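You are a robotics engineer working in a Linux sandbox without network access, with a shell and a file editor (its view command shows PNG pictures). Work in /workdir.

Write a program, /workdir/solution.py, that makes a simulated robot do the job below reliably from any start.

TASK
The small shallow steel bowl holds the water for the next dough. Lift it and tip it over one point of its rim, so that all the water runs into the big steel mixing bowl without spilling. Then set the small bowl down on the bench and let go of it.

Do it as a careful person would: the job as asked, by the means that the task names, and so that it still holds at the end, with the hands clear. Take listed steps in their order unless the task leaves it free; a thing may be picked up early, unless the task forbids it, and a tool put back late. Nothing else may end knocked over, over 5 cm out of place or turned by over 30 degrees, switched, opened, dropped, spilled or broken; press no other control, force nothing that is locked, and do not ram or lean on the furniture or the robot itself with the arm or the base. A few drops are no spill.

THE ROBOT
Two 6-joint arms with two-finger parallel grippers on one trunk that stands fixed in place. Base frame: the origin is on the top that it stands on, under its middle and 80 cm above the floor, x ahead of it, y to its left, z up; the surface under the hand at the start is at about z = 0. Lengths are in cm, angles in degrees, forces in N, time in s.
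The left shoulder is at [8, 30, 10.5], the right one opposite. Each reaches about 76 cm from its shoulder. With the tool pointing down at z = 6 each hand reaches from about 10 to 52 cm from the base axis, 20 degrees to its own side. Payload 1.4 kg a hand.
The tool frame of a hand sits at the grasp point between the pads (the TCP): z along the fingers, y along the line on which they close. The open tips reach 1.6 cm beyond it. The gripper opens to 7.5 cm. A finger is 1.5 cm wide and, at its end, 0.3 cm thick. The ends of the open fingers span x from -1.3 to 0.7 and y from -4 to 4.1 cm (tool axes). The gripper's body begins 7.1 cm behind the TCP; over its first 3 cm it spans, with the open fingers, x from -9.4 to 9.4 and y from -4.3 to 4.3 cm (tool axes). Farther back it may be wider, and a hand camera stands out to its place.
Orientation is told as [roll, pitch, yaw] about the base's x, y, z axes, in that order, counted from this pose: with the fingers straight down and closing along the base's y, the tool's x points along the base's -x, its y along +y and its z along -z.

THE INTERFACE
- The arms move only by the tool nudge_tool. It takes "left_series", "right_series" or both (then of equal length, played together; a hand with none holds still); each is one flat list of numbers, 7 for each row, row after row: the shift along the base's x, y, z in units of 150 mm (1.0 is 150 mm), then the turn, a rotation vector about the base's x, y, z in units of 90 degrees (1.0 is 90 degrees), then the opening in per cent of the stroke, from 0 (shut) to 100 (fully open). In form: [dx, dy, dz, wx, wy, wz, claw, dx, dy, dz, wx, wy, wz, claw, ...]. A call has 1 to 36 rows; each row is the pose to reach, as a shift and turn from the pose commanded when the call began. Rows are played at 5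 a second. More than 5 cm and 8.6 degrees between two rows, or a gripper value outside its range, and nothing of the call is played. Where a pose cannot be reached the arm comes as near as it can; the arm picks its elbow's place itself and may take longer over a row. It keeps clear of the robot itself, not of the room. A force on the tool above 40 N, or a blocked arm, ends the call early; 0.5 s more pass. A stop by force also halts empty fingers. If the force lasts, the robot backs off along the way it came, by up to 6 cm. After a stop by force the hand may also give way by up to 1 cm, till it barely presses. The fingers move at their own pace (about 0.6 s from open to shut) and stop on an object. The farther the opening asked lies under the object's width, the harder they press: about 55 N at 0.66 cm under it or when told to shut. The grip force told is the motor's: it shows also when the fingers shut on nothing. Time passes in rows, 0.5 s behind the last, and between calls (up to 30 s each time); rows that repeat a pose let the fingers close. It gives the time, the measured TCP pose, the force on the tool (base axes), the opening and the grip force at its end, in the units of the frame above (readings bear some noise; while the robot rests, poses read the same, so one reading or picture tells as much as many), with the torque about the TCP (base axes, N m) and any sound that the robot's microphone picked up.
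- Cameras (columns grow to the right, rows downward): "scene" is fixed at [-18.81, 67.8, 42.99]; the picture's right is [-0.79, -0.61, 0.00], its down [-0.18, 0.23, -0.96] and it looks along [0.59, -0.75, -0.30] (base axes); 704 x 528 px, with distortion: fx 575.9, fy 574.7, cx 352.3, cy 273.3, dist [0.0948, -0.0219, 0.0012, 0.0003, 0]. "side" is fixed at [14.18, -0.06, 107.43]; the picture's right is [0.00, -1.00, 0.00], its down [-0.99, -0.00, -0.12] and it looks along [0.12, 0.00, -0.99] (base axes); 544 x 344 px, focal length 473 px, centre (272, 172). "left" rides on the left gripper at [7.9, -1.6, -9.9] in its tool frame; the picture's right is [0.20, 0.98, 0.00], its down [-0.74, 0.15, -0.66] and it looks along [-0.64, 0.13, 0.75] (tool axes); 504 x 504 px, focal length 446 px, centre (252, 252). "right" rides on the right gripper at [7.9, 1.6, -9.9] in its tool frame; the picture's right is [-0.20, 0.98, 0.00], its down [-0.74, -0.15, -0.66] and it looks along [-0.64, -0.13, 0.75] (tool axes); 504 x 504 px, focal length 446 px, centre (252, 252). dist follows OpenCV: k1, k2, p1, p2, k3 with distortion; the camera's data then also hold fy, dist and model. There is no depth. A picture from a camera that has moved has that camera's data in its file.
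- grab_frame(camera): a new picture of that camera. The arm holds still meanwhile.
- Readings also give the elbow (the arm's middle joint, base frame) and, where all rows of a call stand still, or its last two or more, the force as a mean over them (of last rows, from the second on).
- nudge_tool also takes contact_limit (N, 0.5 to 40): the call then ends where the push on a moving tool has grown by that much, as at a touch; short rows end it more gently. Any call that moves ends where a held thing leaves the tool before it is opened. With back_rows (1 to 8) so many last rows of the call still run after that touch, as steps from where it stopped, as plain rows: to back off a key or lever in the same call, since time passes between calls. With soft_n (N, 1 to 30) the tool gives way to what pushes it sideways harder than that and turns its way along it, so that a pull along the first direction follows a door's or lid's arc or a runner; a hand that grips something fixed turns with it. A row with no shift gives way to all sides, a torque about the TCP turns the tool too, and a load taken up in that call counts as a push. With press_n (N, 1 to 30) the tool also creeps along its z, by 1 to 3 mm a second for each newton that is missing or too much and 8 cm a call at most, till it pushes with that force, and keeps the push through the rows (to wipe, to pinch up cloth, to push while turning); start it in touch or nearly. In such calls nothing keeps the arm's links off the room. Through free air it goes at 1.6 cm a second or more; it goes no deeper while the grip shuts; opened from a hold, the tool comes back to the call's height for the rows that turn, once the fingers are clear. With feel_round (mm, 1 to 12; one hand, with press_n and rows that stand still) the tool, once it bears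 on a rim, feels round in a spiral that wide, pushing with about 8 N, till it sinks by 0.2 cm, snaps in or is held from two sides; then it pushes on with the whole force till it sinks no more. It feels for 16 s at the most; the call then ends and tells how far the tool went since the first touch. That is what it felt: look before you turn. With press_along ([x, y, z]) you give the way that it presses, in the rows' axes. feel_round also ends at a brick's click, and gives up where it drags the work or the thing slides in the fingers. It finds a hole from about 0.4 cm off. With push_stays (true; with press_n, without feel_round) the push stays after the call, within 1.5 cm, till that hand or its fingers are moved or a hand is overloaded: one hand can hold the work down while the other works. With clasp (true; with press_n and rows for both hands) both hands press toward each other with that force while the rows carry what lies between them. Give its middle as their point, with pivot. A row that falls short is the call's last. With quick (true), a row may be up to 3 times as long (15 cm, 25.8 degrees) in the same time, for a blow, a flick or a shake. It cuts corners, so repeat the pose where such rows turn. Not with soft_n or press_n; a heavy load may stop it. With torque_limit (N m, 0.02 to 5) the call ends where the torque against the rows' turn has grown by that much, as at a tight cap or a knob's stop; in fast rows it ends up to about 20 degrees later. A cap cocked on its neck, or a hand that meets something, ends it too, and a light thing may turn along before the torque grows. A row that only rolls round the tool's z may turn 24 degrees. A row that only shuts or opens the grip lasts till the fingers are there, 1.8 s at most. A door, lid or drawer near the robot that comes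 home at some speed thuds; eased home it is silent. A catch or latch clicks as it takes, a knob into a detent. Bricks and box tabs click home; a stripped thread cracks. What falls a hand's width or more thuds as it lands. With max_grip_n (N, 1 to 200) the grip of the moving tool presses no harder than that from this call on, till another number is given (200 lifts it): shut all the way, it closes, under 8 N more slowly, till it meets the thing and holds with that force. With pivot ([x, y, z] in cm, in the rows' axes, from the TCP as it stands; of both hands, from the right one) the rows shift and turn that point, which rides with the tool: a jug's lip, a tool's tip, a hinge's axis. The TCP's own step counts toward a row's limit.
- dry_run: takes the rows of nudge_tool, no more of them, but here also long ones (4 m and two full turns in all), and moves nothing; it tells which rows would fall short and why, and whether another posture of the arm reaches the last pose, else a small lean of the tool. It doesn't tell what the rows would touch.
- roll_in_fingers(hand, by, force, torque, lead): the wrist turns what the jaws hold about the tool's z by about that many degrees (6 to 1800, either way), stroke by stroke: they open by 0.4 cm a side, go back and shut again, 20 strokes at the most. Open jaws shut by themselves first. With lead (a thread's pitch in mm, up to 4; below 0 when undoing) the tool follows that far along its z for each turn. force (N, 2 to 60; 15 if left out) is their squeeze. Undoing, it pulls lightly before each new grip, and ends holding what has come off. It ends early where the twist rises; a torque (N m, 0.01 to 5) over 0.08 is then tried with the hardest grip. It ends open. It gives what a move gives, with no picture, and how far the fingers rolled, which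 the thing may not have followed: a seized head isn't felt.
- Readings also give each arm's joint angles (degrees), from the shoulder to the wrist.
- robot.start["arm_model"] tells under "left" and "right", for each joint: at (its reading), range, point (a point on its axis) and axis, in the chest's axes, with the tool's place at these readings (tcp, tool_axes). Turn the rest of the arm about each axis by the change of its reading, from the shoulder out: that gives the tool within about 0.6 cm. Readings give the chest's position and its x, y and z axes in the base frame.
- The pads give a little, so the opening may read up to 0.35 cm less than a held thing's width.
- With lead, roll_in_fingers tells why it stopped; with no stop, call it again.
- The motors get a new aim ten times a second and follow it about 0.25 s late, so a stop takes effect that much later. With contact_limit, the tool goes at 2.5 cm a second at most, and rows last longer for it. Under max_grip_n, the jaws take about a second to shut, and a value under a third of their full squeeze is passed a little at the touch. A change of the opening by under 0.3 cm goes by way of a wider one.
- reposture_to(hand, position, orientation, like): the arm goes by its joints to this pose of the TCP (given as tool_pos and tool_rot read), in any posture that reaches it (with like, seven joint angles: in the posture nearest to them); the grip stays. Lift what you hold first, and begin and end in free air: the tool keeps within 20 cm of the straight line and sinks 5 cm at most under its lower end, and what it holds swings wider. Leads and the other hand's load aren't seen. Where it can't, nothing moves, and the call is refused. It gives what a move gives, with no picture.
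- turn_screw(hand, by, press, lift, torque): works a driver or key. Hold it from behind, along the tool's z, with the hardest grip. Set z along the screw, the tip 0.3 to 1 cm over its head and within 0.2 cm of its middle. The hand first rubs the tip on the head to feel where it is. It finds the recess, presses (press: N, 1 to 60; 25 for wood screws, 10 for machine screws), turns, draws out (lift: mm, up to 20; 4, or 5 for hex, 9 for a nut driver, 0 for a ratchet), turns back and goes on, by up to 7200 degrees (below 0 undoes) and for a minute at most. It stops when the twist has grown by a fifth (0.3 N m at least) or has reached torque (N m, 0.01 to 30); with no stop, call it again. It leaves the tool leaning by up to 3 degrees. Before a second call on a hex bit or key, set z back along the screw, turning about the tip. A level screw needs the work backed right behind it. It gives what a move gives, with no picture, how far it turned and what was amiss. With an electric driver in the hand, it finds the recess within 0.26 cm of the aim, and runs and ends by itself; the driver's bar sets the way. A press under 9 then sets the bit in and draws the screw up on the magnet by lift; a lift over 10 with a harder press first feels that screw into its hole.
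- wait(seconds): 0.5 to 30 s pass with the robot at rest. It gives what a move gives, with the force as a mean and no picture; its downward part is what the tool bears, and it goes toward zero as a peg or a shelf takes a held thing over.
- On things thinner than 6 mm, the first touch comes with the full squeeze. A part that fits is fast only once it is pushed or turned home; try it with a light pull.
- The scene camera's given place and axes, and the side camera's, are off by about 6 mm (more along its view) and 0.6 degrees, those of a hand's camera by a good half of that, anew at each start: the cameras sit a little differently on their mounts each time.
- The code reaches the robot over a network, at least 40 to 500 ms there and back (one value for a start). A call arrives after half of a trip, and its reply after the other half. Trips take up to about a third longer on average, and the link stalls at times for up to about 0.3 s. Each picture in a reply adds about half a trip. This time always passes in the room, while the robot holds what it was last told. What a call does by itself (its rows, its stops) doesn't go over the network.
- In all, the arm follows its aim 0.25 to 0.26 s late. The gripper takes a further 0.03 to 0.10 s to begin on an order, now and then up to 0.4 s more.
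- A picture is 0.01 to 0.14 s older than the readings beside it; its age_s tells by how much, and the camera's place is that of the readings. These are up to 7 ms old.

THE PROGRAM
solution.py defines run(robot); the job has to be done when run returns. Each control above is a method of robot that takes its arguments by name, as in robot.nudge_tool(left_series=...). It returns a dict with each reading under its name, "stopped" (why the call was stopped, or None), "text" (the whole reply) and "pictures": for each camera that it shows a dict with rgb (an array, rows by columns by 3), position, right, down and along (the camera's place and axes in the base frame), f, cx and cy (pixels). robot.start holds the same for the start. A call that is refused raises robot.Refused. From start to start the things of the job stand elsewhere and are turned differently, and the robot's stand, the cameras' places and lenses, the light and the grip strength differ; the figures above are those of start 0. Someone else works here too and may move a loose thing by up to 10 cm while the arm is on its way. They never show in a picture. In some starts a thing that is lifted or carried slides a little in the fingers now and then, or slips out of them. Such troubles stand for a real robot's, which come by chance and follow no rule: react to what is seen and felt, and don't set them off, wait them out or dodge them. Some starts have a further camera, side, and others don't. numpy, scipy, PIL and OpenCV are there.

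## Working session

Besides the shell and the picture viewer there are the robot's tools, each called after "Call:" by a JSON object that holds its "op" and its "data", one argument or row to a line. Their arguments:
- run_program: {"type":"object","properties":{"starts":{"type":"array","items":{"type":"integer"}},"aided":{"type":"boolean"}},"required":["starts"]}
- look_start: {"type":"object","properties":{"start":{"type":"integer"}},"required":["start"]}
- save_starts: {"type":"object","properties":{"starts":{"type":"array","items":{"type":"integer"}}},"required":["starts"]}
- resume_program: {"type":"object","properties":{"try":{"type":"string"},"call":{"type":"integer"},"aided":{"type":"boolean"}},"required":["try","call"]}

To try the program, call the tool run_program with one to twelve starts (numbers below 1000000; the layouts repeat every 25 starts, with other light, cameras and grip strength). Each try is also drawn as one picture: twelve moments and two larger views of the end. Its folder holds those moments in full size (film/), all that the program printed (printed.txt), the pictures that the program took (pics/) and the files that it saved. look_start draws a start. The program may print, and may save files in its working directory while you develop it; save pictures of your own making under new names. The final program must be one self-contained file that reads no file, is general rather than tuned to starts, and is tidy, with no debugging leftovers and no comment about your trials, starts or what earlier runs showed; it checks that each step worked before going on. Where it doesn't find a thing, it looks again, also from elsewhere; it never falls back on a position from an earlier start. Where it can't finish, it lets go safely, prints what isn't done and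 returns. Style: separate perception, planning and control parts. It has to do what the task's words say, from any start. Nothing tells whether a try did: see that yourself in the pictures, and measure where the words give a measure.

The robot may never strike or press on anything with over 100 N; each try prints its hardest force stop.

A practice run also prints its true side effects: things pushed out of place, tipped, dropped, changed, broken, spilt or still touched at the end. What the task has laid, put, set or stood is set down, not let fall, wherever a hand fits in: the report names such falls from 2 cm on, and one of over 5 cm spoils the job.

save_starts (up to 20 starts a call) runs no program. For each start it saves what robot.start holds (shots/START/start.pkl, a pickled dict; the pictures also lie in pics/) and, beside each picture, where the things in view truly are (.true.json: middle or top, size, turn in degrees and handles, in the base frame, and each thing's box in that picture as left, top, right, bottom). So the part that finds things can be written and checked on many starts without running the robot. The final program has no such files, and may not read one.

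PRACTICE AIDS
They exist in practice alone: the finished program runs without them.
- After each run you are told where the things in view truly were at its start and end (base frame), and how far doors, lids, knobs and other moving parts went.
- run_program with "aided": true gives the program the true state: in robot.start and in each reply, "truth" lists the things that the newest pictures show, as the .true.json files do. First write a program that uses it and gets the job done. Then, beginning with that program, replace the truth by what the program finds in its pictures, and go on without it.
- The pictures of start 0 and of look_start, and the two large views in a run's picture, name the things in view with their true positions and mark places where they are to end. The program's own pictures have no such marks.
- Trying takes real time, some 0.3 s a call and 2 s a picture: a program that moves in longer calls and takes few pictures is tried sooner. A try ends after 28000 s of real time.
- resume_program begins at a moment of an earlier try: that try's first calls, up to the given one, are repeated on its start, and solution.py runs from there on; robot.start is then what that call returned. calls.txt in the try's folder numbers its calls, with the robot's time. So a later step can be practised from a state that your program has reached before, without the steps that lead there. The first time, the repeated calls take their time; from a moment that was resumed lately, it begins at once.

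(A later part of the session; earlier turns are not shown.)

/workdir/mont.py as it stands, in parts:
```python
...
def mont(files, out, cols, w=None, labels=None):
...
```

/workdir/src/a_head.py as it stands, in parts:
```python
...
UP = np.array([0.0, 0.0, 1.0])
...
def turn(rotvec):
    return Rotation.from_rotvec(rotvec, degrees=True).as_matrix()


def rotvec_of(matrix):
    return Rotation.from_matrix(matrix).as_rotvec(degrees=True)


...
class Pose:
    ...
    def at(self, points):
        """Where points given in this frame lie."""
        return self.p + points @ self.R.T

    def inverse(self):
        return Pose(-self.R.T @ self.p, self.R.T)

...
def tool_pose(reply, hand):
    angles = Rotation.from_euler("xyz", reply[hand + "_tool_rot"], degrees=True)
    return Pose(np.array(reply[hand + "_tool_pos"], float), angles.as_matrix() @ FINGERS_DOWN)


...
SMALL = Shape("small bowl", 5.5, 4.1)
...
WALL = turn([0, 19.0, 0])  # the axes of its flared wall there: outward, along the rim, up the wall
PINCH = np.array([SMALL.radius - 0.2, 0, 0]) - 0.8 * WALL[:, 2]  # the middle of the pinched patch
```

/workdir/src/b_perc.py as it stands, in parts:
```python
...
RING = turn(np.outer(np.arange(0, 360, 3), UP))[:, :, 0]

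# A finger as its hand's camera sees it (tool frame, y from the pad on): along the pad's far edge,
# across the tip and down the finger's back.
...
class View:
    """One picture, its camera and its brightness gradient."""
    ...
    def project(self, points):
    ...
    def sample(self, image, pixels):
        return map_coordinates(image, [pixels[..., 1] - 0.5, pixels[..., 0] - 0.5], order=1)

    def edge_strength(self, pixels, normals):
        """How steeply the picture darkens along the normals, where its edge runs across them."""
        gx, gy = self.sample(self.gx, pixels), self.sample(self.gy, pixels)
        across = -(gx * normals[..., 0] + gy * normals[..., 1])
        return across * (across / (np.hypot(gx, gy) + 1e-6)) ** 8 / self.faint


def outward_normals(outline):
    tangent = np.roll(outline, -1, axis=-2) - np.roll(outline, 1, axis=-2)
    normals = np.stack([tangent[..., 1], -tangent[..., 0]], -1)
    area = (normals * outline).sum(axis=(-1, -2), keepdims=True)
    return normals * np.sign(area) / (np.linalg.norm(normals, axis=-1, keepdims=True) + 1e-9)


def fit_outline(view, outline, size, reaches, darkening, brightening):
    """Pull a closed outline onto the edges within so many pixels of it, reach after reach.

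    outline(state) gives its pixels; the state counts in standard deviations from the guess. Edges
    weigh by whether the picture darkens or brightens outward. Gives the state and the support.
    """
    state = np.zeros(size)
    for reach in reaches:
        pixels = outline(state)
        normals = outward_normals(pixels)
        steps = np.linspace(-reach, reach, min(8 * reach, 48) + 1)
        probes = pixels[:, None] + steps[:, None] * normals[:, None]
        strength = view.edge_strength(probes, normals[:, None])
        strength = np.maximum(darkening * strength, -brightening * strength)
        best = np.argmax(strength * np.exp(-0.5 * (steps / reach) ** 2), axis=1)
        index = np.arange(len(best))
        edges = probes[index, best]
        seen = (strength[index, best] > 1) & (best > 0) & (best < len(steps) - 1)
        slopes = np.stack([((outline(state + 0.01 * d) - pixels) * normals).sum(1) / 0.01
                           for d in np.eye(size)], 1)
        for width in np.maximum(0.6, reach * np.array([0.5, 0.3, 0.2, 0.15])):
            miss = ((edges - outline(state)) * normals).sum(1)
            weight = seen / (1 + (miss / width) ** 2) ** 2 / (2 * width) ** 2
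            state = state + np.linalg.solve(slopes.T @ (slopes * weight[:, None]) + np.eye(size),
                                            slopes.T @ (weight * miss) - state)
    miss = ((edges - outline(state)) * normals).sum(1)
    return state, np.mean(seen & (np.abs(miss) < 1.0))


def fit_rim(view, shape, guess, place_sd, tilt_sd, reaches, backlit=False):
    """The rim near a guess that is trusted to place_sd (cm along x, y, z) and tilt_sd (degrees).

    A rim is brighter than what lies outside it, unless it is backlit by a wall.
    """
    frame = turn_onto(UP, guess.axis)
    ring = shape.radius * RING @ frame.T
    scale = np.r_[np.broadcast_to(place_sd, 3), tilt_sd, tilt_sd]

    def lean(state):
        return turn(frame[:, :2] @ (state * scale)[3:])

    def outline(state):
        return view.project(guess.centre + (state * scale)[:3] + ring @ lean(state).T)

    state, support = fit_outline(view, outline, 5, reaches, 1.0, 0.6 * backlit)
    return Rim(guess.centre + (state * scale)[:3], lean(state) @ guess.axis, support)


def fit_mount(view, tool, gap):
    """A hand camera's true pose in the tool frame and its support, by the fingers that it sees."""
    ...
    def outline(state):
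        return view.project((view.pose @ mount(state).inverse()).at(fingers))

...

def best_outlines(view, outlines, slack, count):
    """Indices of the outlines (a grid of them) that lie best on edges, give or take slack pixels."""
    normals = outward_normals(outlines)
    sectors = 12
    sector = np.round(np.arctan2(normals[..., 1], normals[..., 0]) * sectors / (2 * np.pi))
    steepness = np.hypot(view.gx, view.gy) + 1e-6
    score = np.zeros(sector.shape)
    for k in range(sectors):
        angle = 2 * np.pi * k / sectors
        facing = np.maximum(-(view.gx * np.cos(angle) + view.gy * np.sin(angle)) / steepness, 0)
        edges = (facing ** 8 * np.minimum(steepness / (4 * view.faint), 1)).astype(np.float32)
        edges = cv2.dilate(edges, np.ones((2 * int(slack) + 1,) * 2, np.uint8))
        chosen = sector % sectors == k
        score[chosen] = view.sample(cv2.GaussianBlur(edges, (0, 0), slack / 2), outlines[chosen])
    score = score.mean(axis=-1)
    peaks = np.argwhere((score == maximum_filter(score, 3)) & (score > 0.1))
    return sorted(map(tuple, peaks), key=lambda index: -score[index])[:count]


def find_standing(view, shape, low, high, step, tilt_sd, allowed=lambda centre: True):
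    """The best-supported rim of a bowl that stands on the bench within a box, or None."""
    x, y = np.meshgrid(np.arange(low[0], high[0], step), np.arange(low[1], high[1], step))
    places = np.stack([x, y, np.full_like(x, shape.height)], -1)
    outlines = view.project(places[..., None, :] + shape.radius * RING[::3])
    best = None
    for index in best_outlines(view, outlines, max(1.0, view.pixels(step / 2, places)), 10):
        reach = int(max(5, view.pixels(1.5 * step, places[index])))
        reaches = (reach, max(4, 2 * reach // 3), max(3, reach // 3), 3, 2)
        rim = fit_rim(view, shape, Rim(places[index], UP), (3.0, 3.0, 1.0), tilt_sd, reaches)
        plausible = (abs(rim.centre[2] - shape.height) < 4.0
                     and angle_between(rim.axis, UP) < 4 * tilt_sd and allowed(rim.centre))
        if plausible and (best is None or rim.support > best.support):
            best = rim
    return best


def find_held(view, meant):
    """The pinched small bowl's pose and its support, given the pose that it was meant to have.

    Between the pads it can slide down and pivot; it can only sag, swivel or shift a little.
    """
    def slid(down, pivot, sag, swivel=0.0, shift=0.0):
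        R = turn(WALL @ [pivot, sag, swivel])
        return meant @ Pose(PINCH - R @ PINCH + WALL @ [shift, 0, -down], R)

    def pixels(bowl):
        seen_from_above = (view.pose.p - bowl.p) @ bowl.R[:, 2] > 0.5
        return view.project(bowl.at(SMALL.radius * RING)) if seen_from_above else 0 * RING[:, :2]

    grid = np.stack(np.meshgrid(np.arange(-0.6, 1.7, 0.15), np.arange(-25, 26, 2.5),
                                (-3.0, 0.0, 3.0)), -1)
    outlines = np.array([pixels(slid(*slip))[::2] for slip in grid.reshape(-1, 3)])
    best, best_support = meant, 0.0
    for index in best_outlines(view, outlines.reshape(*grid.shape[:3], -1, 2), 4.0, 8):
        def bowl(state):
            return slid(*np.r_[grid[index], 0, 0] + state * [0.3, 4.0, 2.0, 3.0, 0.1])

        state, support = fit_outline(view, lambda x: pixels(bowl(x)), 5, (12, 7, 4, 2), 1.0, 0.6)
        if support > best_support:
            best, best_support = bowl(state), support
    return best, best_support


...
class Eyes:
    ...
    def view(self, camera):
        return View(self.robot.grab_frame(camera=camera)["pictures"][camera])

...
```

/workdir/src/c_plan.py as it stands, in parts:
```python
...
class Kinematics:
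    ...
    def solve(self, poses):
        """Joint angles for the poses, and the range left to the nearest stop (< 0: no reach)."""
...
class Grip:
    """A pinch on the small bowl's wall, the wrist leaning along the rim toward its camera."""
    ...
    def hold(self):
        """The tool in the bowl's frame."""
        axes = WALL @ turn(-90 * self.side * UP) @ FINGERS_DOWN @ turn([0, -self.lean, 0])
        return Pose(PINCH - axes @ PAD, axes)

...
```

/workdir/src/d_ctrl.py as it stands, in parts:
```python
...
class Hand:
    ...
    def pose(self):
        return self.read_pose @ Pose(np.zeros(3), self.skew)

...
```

```bash
cd /workdir && cat > th3.py <<'EOF'
import pickle,time,glob,sys,re
from mont import mont
def DBG(*a): pass
exec(open('src/a_head.py').read()+open('src/b_perc.py').read()+open('src/c_plan.py').read())
np.set_printoptions(precision=2,suppress=True,linewidth=200)
def held_pics(run):
    """(index, view in tool frame, grip, reply, last)"""
    txt=open(run+'/printed.txt').read().split('\n')
    grips={};g=None
    for l in txt:
        m=re.search(r'Grip\(side=(-?\d), lean=([\d.]+)',l)
        if m: g=Grip(int(m.group(1)),float(m.group(2)))
        m=re.search(r'\[(\d+) pic left',l)
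        if m: grips[int(m.group(1))]=g
    mount=None
    for i,(n,kw,o,last) in enumerate(pickle.load(open(run+'/log.pkl','rb')),1):
        if n=='grab_frame' and kw['camera']=='left':
            v=View(o['pictures']['left'])
            if mount is None:
                m,s=fit_mount(v,tool_pose(last,'left'),last['left_finger_gap'])
                if s>=0.7: mount=m
            elif last['left_finger_gap']<1.5:
                v.pose=mount
                yield i,v,grips[i],o,last
if __name__=='__main__':
    ims=[];lab=[]
    for run in sys.argv[1:]:
        for i,v,g,o,last in held_pics(run):
            meant=g.hold().inverse();t=time.time()
            b,sup=find_held(v,meant)
            D=meant.inverse()@b
            tr=[(t['centre'],t['tilt']) for t in o.get('truth',[]) if 'small' in t['name']]
            print(run[5:],i,round(sup,2),'shift',WALL.T@(D.at(PINCH)-PINCH),'rot',WALL.T@rotvec_of(D.R),'|',tr,'gap',last['left_finger_gap'],round(time.time()-t,2))
            im=np.ascontiguousarray(o['pictures']['left']['rgb'][:,:,::-1])
            for q in v.project(b.at(5.5*RING)): cv2.circle(im,tuple(((q-0.5)*16).astype(int)),16,(0,0,255),-1,cv2.LINE_AA,4)
            ims.append(im[:360]);lab.append(run[9:]+' %d %.2f'%(i,sup))
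    mont(ims,'v/a.png',4,labels=lab)
EOF
python3 th3.py runs/008_start0 runs/008_start7
```

```text
008_start0 15 0.45 shift [ 0.05  0.   -0.01] rot [-0.18  0.08 -1.35] | [([25.2, 23.2, 5.3], 1)] gap 0.41 0.27
008_start0 17 0.32 shift [-0.04  0.   -1.81] rot [-2.46 -3.04  1.54] | [([30.0, 21.9, 19.0], 1)] gap 0.41 0.29
008_start0 20 0.42 shift [ 0.05  0.   -0.01] rot [-0.15  0.01 -1.46] | [([25.2, 22.8, 7.6], 3)] gap 0.41 0.27
008_start0 36 0.47 shift [ 0.05  0.   -0.03] rot [-0.87  0.02 -1.05] | [([25.3, 23.5, 5.3], 1)] gap 0.41 0.27
008_start0 38 0.39 shift [ 0.01  0.   -0.08] rot [-2.08  0.3   0.33] | [([30.0, 22.3, 18.9], 1)] gap 0.41 0.27
008_start0 41 0.35 shift [-0.    0.    0.12] rot [-0.83 -1.47  0.27] | [([32.0, -8.8, 18.6], 2)] gap 0.41 0.27
008_start0 45 0.42 shift [ 0.04  0.   -0.03] rot [-0.94  0.01 -1.  ] | [([36.6, -6.1, 20.6], 95)] gap 0.39 0.26
008_start0 47 0.34 shift [ 0.   -0.   -0.06] rot [-1.19  0.13 -0.45] | [([31.9, -8.7, 18.5], 1)] gap 0.39 0.27
008_start0 51 0.45 shift [ 0.05  0.   -0.03] rot [-0.74 -0.01 -1.2 ] | [([25.1, 23.8, 5.6], 0)] gap 0.39 0.26
008_start7 15 0.45 shift [-0.01 -0.    0.25] rot [-1.4   0.72  1.89] | [([21.7, 24.7, 5.6], 1)] gap 0.39 0.26
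008_start7 17 0.39 shift [-0.04 -0.    0.18] rot [-1.35  1.03  1.38] | [([30.7, 20.8, 18.4], 0)] gap 0.39 0.29
008_start7 20 0.4 shift [-0.08  0.    0.14] rot [ 5.95 -0.14  0.22] | [([21.5, -7.8, 17.2], 5)] gap 0.22 0.3
008_start7 24 0.46 shift [0.04 0.   0.01] rot [ 6.77  1.18 -2.26] | [([26.3, -6.2, 19.2], 100)] gap 0.24 0.3
008_start7 26 0.38 shift [-0.04 -0.   -0.41] rot [ 3.87 -0.73  0.48] | [([21.4, -7.2, 17.1], 5)] gap 0.21 0.27
008_start7 30 0.44 shift [-0.06 -0.   -0.43] rot [ 4.05 -0.71  0.32] | [([21.7, 25.1, 5.5], 0)] gap 0.21 0.27
```

View /workdir/v/a.png

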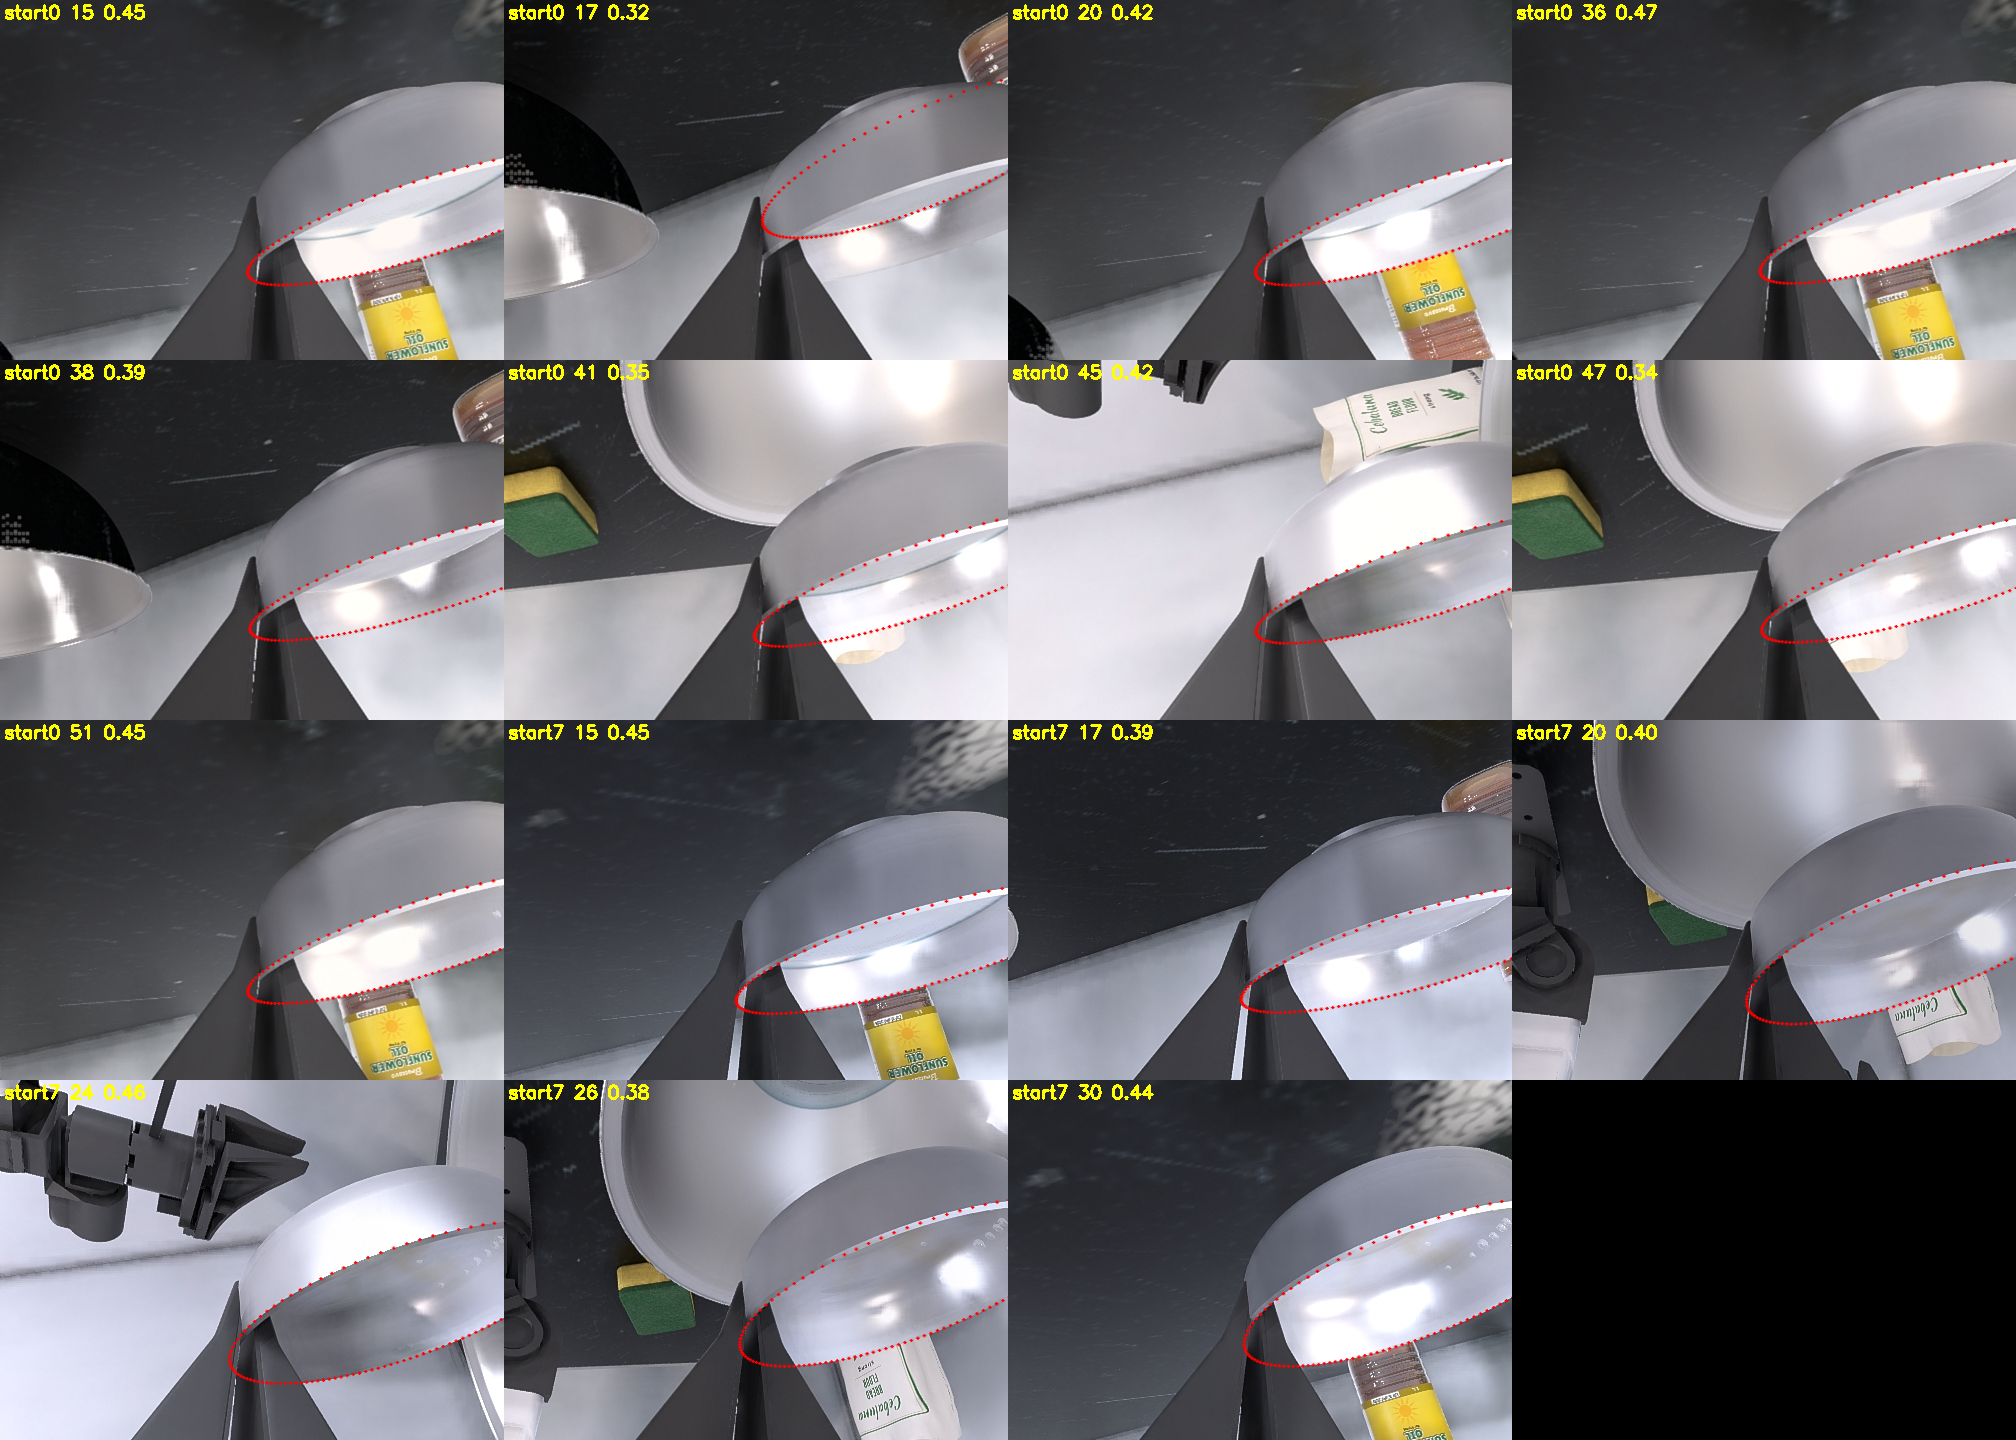

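```bash
cd /workdir && cat > tprof.py <<'EOF'
from th3 import *
ims=[]
for run,idx in (('runs/008_start0',(15,20,36,51)),('runs/008_start7',(15,30)),('runs/008_start4',(15,30))):
    for i,v,g,o,last in held_pics(run):
        if i not in idx: continue
        b,sup=find_held(v,g.hold().inverse())
        rgb=o['pictures']['left']['rgb'];grey=cv2.GaussianBlur(rgb.astype(np.float32).mean(2),(0,0),0.7)
        out=[]
        for z in np.arange(0.5,4.3,0.25):
            best=0
            for r in np.arange(1.0,6,0.02):
                P=v.project(b.at(r*RING-z*UP))
                ok=(P[:,0]>5)&(P[:,0]<499)&(np.abs(P[:,0]-252)>25)&(P[:,1]>0)&(P[:,1]<190)
                if ok.any() and (v.sample(grey,P[ok])<92).sum()>0: break
                best=r
            out.append(best)
        print(run,i,np.array(out))
        ims.append(cv2.resize(np.ascontiguousarray(rgb[40:320,:,::-1]),None,fx=1.5,fy=1.5))
print(np.arange(0.5,4.3,0.25))
mont(ims,'v/a.png',2)
EOF
python3 tprof.py
```

```text
runs/008_start0 15 [5.98 5.98 5.98 5.98 5.98 5.66 5.22 4.86 4.54 4.2  3.8  3.42 3.04 2.66 2.34 2.06]
runs/008_start0 20 [5.98 5.98 5.98 5.98 5.98 5.64 5.22 4.84 4.48 4.14 3.84 3.46 3.1  2.72 2.36 2.04]
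runs/008_start0 36 [5.98 5.98 5.98 5.98 5.98 5.66 5.22 4.84 4.5  4.12 3.74 3.36 3.02 2.66 2.32 2.04]
runs/008_start0 51 [5.98 5.98 5.98 5.98 5.98 5.66 5.22 4.84 4.5  4.06 3.7  3.34 3.   2.68 2.32 2.04]
runs/008_start7 15 [5.98 5.98 5.98 5.98 5.76 5.28 4.96 4.62 4.34 4.1  3.74 3.34 2.92 2.5  2.08 1.7 ]
runs/008_start7 30 [5.98 5.98 5.76 5.38 5.16 4.9  4.72 4.56 4.4  4.22 3.96 3.62 3.26 2.9  2.52 2.16]
runs/008_start4 15 [5.98 5.98 5.64 5.22 4.96 4.66 4.48 4.26 4.08 3.9  3.72 3.54 3.2  2.86 2.48 2.12]
runs/008_start4 30 [4.94 4.74 4.54 4.38 4.24 4.1  3.94 3.8  3.64 3.5  3.36 3.2  3.06 2.92 2.76 2.62]
[0.5  0.75 1.   1.25 1.5  1.75 2.   2.25 2.5  2.75 3.   3.25 3.5  3.75 4.   4.25]
```

View /workdir/v/a.png

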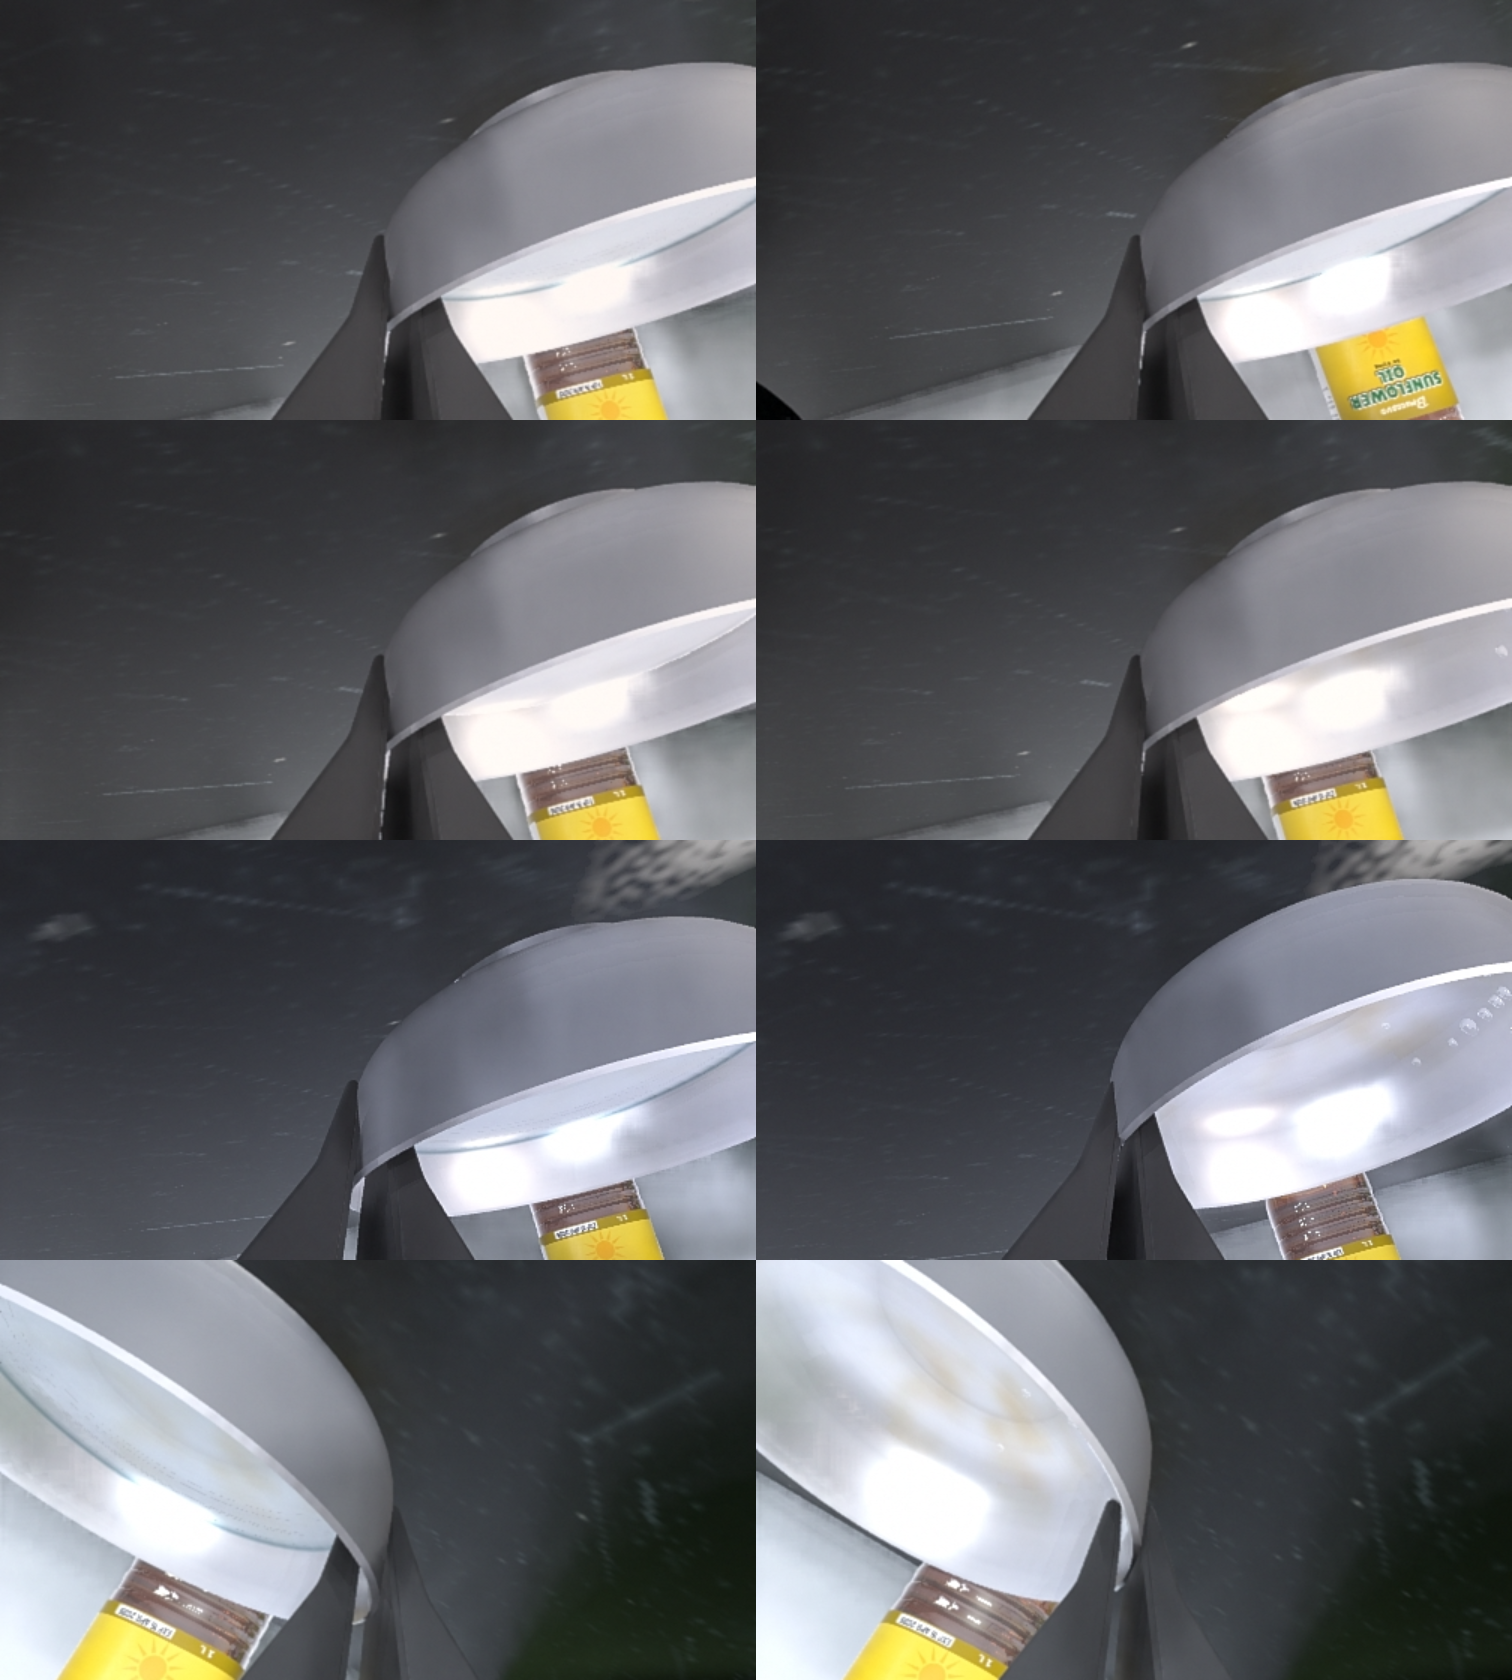

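```bash
cd /workdir && python3 - <<'EOF'
import re
s=open('src/b_perc.py').read()
old=s[s.index('def find_held'):s.index('BENCH = ')]
new='''def bowl_outlines(view, bowl):
    """The small bowl's rim and its silhouette, in pixels. A bowl seen from below has none."""
    eye = bowl.inverse().at(view.pose.p)
    if eye[2] < 0.5:
        return np.zeros((2, len(RING), 2))
    radii, depths = PROFILE.T
    grazed = np.argmin(((RING @ eye)[:, None] - radii) / (eye[2] + depths), axis=1)
    silhouette = radii[grazed, None] * RING - depths[grazed, None] * UP
    return view.project(bowl.at(np.stack([SMALL.radius * RING, silhouette])))


def find_held(view, meant):
    """The pinched small bowl's pose and its support, given the pose that it was meant to have.

    Between the pads it can slide down and pivot; it can only sag, swivel or shift a little.
    """
    def slid(down, pivot, sag, swivel=0.0, shift=0.0):
        R = turn(WALL @ [pivot, sag, swivel])
        return meant @ Pose(PINCH - R @ PINCH + WALL @ [shift, 0, -down], R)

    grid = np.stack(np.meshgrid(np.arange(-0.6, 1.7, 0.15), np.arange(-25, 26, 2.5),
                                (-3.0, 0.0, 3.0)), -1)
    outlines = np.array([bowl_outlines(view, slid(*x))[:, ::2] for x in grid.reshape(-1, 3)])
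    best, best_support = meant, 0.0
    for index in best_outlines(view, outlines.reshape(*grid.shape[:3], 2, -1, 2), 3, 4.0, 8):
        def bowl(state):
            return slid(*np.r_[grid[index], 0, 0] + state * [0.3, 4.0, 2.0, 3.0, 0.1])

        state, support = fit_outline(view, lambda x: bowl_outlines(view, bowl(x)), 5,
                                     (12, 7, 4, 2), 1.0, 0.6)
        if support > best_support:
            best, best_support = bowl(state), support
    return best, best_support


'''
s=s.replace(old,new)
s=s.replace('''def best_outlines(view, outlines, slack, count):
    """Indices of the outlines (a grid of them) that lie best on edges, give or take slack pixels."""''','''def best_outlines(view, outlines, rank, slack, count):
    """Where in a grid (of this rank) the outlines lie best on edges, give or take slack pixels."""''')
s=s.replace("score = score.mean(axis=-1)\n","score = score.reshape(*score.shape[:rank], -1).mean(axis=-1)\n")
s=s.replace("best_outlines(view, outlines, max(1.0,","best_outlines(view, outlines, 2, max(1.0,")
old=s[s.index('def fit_outline'):s.index('def fit_rim')]
new='''def fit_outline(view, outline, size, reaches, darkening, brightening):
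    """Pull closed outlines onto the edges within so many pixels of them, reach after reach.

    outline(state) gives their pixels; the state counts in standard deviations from the guess. Edges
    weigh by whether the picture darkens or brightens outward. Gives the state and the support.
    """
    def points(state):
        return outline(state).reshape(-1, 2)

    state = np.zeros(size)
    for reach in reaches:
        pixels, normals = points(state), outward_normals(outline(state)).reshape(-1, 2)
        steps = np.linspace(-reach, reach, min(8 * reach, 48) + 1)
        probes = pixels[:, None] + steps[:, None] * normals[:, None]
        strength = view.edge_strength(probes, normals[:, None])
        strength = np.maximum(darkening * strength, -brightening * strength)
        best = np.argmax(strength * np.exp(-0.5 * (steps / reach) ** 2), axis=1)
        index = np.arange(len(best))
        edges = probes[index, best]
        seen = (strength[index, best] > 1) & (best > 0) & (best < len(steps) - 1)
        slopes = np.stack([((points(state + 0.01 * d) - pixels) * normals).sum(1) / 0.01
                           for d in np.eye(size)], 1)
        for width in np.maximum(0.6, reach * np.array([0.5, 0.3, 0.2, 0.15])):
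            miss = ((edges - points(state)) * normals).sum(1)
            weight = seen / (1 + (miss / width) ** 2) ** 2 / (2 * width) ** 2
            state = state + np.linalg.solve(slopes.T @ (slopes * weight[:, None]) + np.eye(size),
                                            slopes.T @ (weight * miss) - state)
    miss = ((edges - points(state)) * normals).sum(1)
    return state, np.mean(seen & (np.abs(miss) < 1.0))


'''
s=s.replace(old,new)
s=s.replace('''# A finger as its hand's camera''','''# The outside of the small bowl: radii and depths under the rim.
PROFILE = np.array([(5.5, 0.0), (5.15, 1.0), (4.8, 1.8), (4.3, 2.5), (3.7, 3.0), (3.0, 3.5)])

# A finger as its hand's camera''')
open('src/b_perc.py','w').write(s)
EOF
cat > tprof2.py <<'EOF'
import th3
from th3 import *
from scipy.optimize import least_squares
# joint fit of a Bezier profile and the poses
def prof(x):
    t=np.linspace(0,1,40)[:,None]
    P=np.array([(5.5,0),(5.5-x[0]*np.tan(np.radians(x[5])),x[0]),(x[1],x[2]),(x[3],x[4])])
    return (1-t)**3*P[0]+3*(1-t)**2*t*P[1]+3*(1-t)*t*t*P[2]+t**3*P[3]
x=np.array([1.6,4.6,2.9,2.6,3.6,19.])
data=[]
th3.PROFILE=prof(x)
for run in ('runs/008_start0','runs/008_start7','runs/008_start4'):
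    for i,v,g,o,last in held_pics(run):
        b,s=find_held(v,g.hold().inverse());data.append([v,b,o,run[9:]+' %d'%i,g]);print(run,i,round(s,2))
for it,reach in enumerate((8,6,4,3,2,2)):
    E=[]
    th3.PROFILE=prof(x)
    for v,b,*_ in data:
        P=bowl_outlines(v,b);N=outward_normals(P).reshape(-1,2);P=P.reshape(-1,2)
        st=np.linspace(-reach,reach,33);pr=P[:,None]+st[:,None]*N[:,None];S=v.edge_strength(pr,N[:,None]);S=np.maximum(S,-0.6*S)
        k=np.argmax(S*np.exp(-.5*(st/reach)**2),1);ii=np.arange(len(k));E.append((pr[ii,k],N,(S[ii,k]>1)&(k>0)&(k<32)))
    def res1(j,y,xx):
        v,b=data[j][:2];e,N,ok=E[j]
        return np.r_[(((e-bowl_outlines(v,b@Pose(y[:3],turn(y[3:]))).reshape(-1,2))*N).sum(1)*ok),y[:3]/0.5,y[3:]/5]
    def res(z):
        th3.PROFILE=prof(z[:6])
        return np.concatenate([res1(j,z[6+6*j:12+6*j],0) for j in range(len(data))]+[(z[:6]-x)/[.5,.5,.5,.5,.5,2]])
    n=len(data);sp=np.zeros((246*n+6,6+6*n),bool);sp[:,:6]=1
    for j in range(n): sp[246*j:246*j+246,6+6*j:12+6*j]=1
    r=least_squares(res,np.r_[x,np.zeros(6*n)],loss='cauchy',f_scale=max(0.5,reach/4),jac_sparsity=sp,max_nfev=25,x_scale=np.r_[[.1]*5,1,np.tile([.1]*3+[1]*3,n)])
    x=r.x[:6]
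    for j in range(n): y=r.x[6+6*j:12+6*j];data[j][1]=data[j][1]@Pose(y[:3],turn(y[3:]))
    print(x,r.cost,np.mean([ (np.abs(r.fun[246*j:246*j+240])<1)[E[j][2]].sum()/240 for j in range(n)]))
print(prof(x)[::3]);th3.PROFILE=prof(x)
ims=[]
for v,b,o,lab,g in data:
    D=g.hold()@b;print(lab,'shift',WALL.T@(D.at(PINCH)-PINCH),'rot',WALL.T@rotvec_of(D.R))
    im=np.ascontiguousarray(o['pictures']['left']['rgb'][:,:,::-1])
    for q in bowl_outlines(v,b).reshape(-1,2): cv2.circle(im,tuple(((q-0.5)*16).astype(int)),16,(0,0,255),-1,cv2.LINE_AA,4)
    ims.append(im[:330])
mont(ims[::2],'v/a.png',3,labels=[d[3] for d in data][::2])
EOF
time python3 tprof2.py
```

```text
runs/008_start0 15 0.41
runs/008_start0 17 0.31
runs/008_start0 20 0.42
runs/008_start0 36 0.42
runs/008_start0 38 0.36
runs/008_start0 41 0.4
runs/008_start0 45 0.4
runs/008_start0 47 0.38
runs/008_start0 51 0.38
runs/008_start7 15 0.45
runs/008_start7 17 0.44
runs/008_start7 20 0.39
runs/008_start7 24 0.42
runs/008_start7 26 0.33
runs/008_start7 30 0.4
runs/008_start4 15 0.39
runs/008_start4 17 0.35
runs/008_start4 20 0.34
runs/008_start4 24 0.27
runs/008_start4 26 0.33
runs/008_start4 30 0.45
[ 1.64  4.71  2.92  2.63  3.76 18.53] 2690.542107635216 0.30317460317460315
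[ 1.65  4.75  2.87  2.63  3.83 18.25] 1695.4206693273136 0.32619047619047625
[ 1.66  4.78  2.83  2.63  3.86 18.07] 751.7946910292425 0.35198412698412695
[ 1.67  4.8   2.81  2.63  3.87 17.91] 394.05819447758006 0.3767857142857142
[ 1.67  4.83  2.8   2.63  3.87 17.79] 174.52111130419968 0.4049603174603175
[ 1.68  4.85  2.8   2.63  3.87 17.68] 166.83401371557295 0.40753968253968254
[[5.5  0.  ]
 [5.38 0.38]
 [5.27 0.74]
 [5.17 1.08]
 [5.05 1.41]
 [4.92 1.72]
 [4.78 2.02]
 [4.61 2.31]
 [4.4  2.58]
 [4.15 2.85]
 [3.86 3.11]
 [3.51 3.37]
 [3.11 3.62]
 [2.63 3.87]]
start0 15 shift [-0.02  0.03  0.13] rot [-1.65 -0.72  2.42]
start0 17 shift [-0.05  0.02 -1.83] rot [-2.35 -3.02  1.53]
start0 20 shift [0.09 0.14 0.03] rot [-1.22  0.02  1.21]
start0 36 shift [0.07 0.1  0.01] rot [-1.9   0.02  1.52]
start0 38 shift [-0.01 -0.01 -0.09] rot [-2.14  0.44  0.53]
start0 41 shift [-0.16  0.24 -0.1 ] rot [-1.27 -0.44  0.94]
start0 45 shift [-0.13 -0.03 -0.02] rot [-1.38 -0.5   1.12]
start0 47 shift [-0.1   0.07 -0.06] rot [-1.37 -0.28  0.88]
start0 51 shift [0.08 0.1  0.01] rot [-1.69 -0.07  1.25]
start7 15 shift [-0.02  0.09  0.18] rot [-1.24  0.97  1.75]
start7 17 shift [-0.04 -0.02  0.15] rot [-1.37  1.21  1.1 ]
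start7 20 shift [-0.1   0.25  0.11] rot [ 5.61 -0.06  1.51]
start7 24 shift [0.02 0.26 0.06] rot [5.56 0.88 1.28]
start7 26 shift [-0.01  0.19 -0.4 ] rot [ 3.21 -0.63  1.59]
start7 30 shift [-0.07  0.17 -0.46] rot [ 3.83 -0.66  1.1 ]
start4 15 shift [-0.06 -0.21  0.15] rot [ 2.96 -0.48 -1.14]
start4 17 shift [ 0.08 -0.34  0.07] rot [ 2.7  -0.   -1.94]
start4 20 shift [-0.08 -0.18 -0.39] rot [ 0.96 -1.18 -1.16]
start4 24 shift [ 0.12 -0.15 -1.04] rot [5.34 1.53 0.53]
start4 26 shift [-0.09 -0.   -0.73] rot [-3.72 -0.84  0.12]
start4 30 shift [ 0.1   0.16 -0.74] rot [-4.22 -0.06  2.31]
real	0m19.495s
user	0m19.215s
sys	0m0.412s
```

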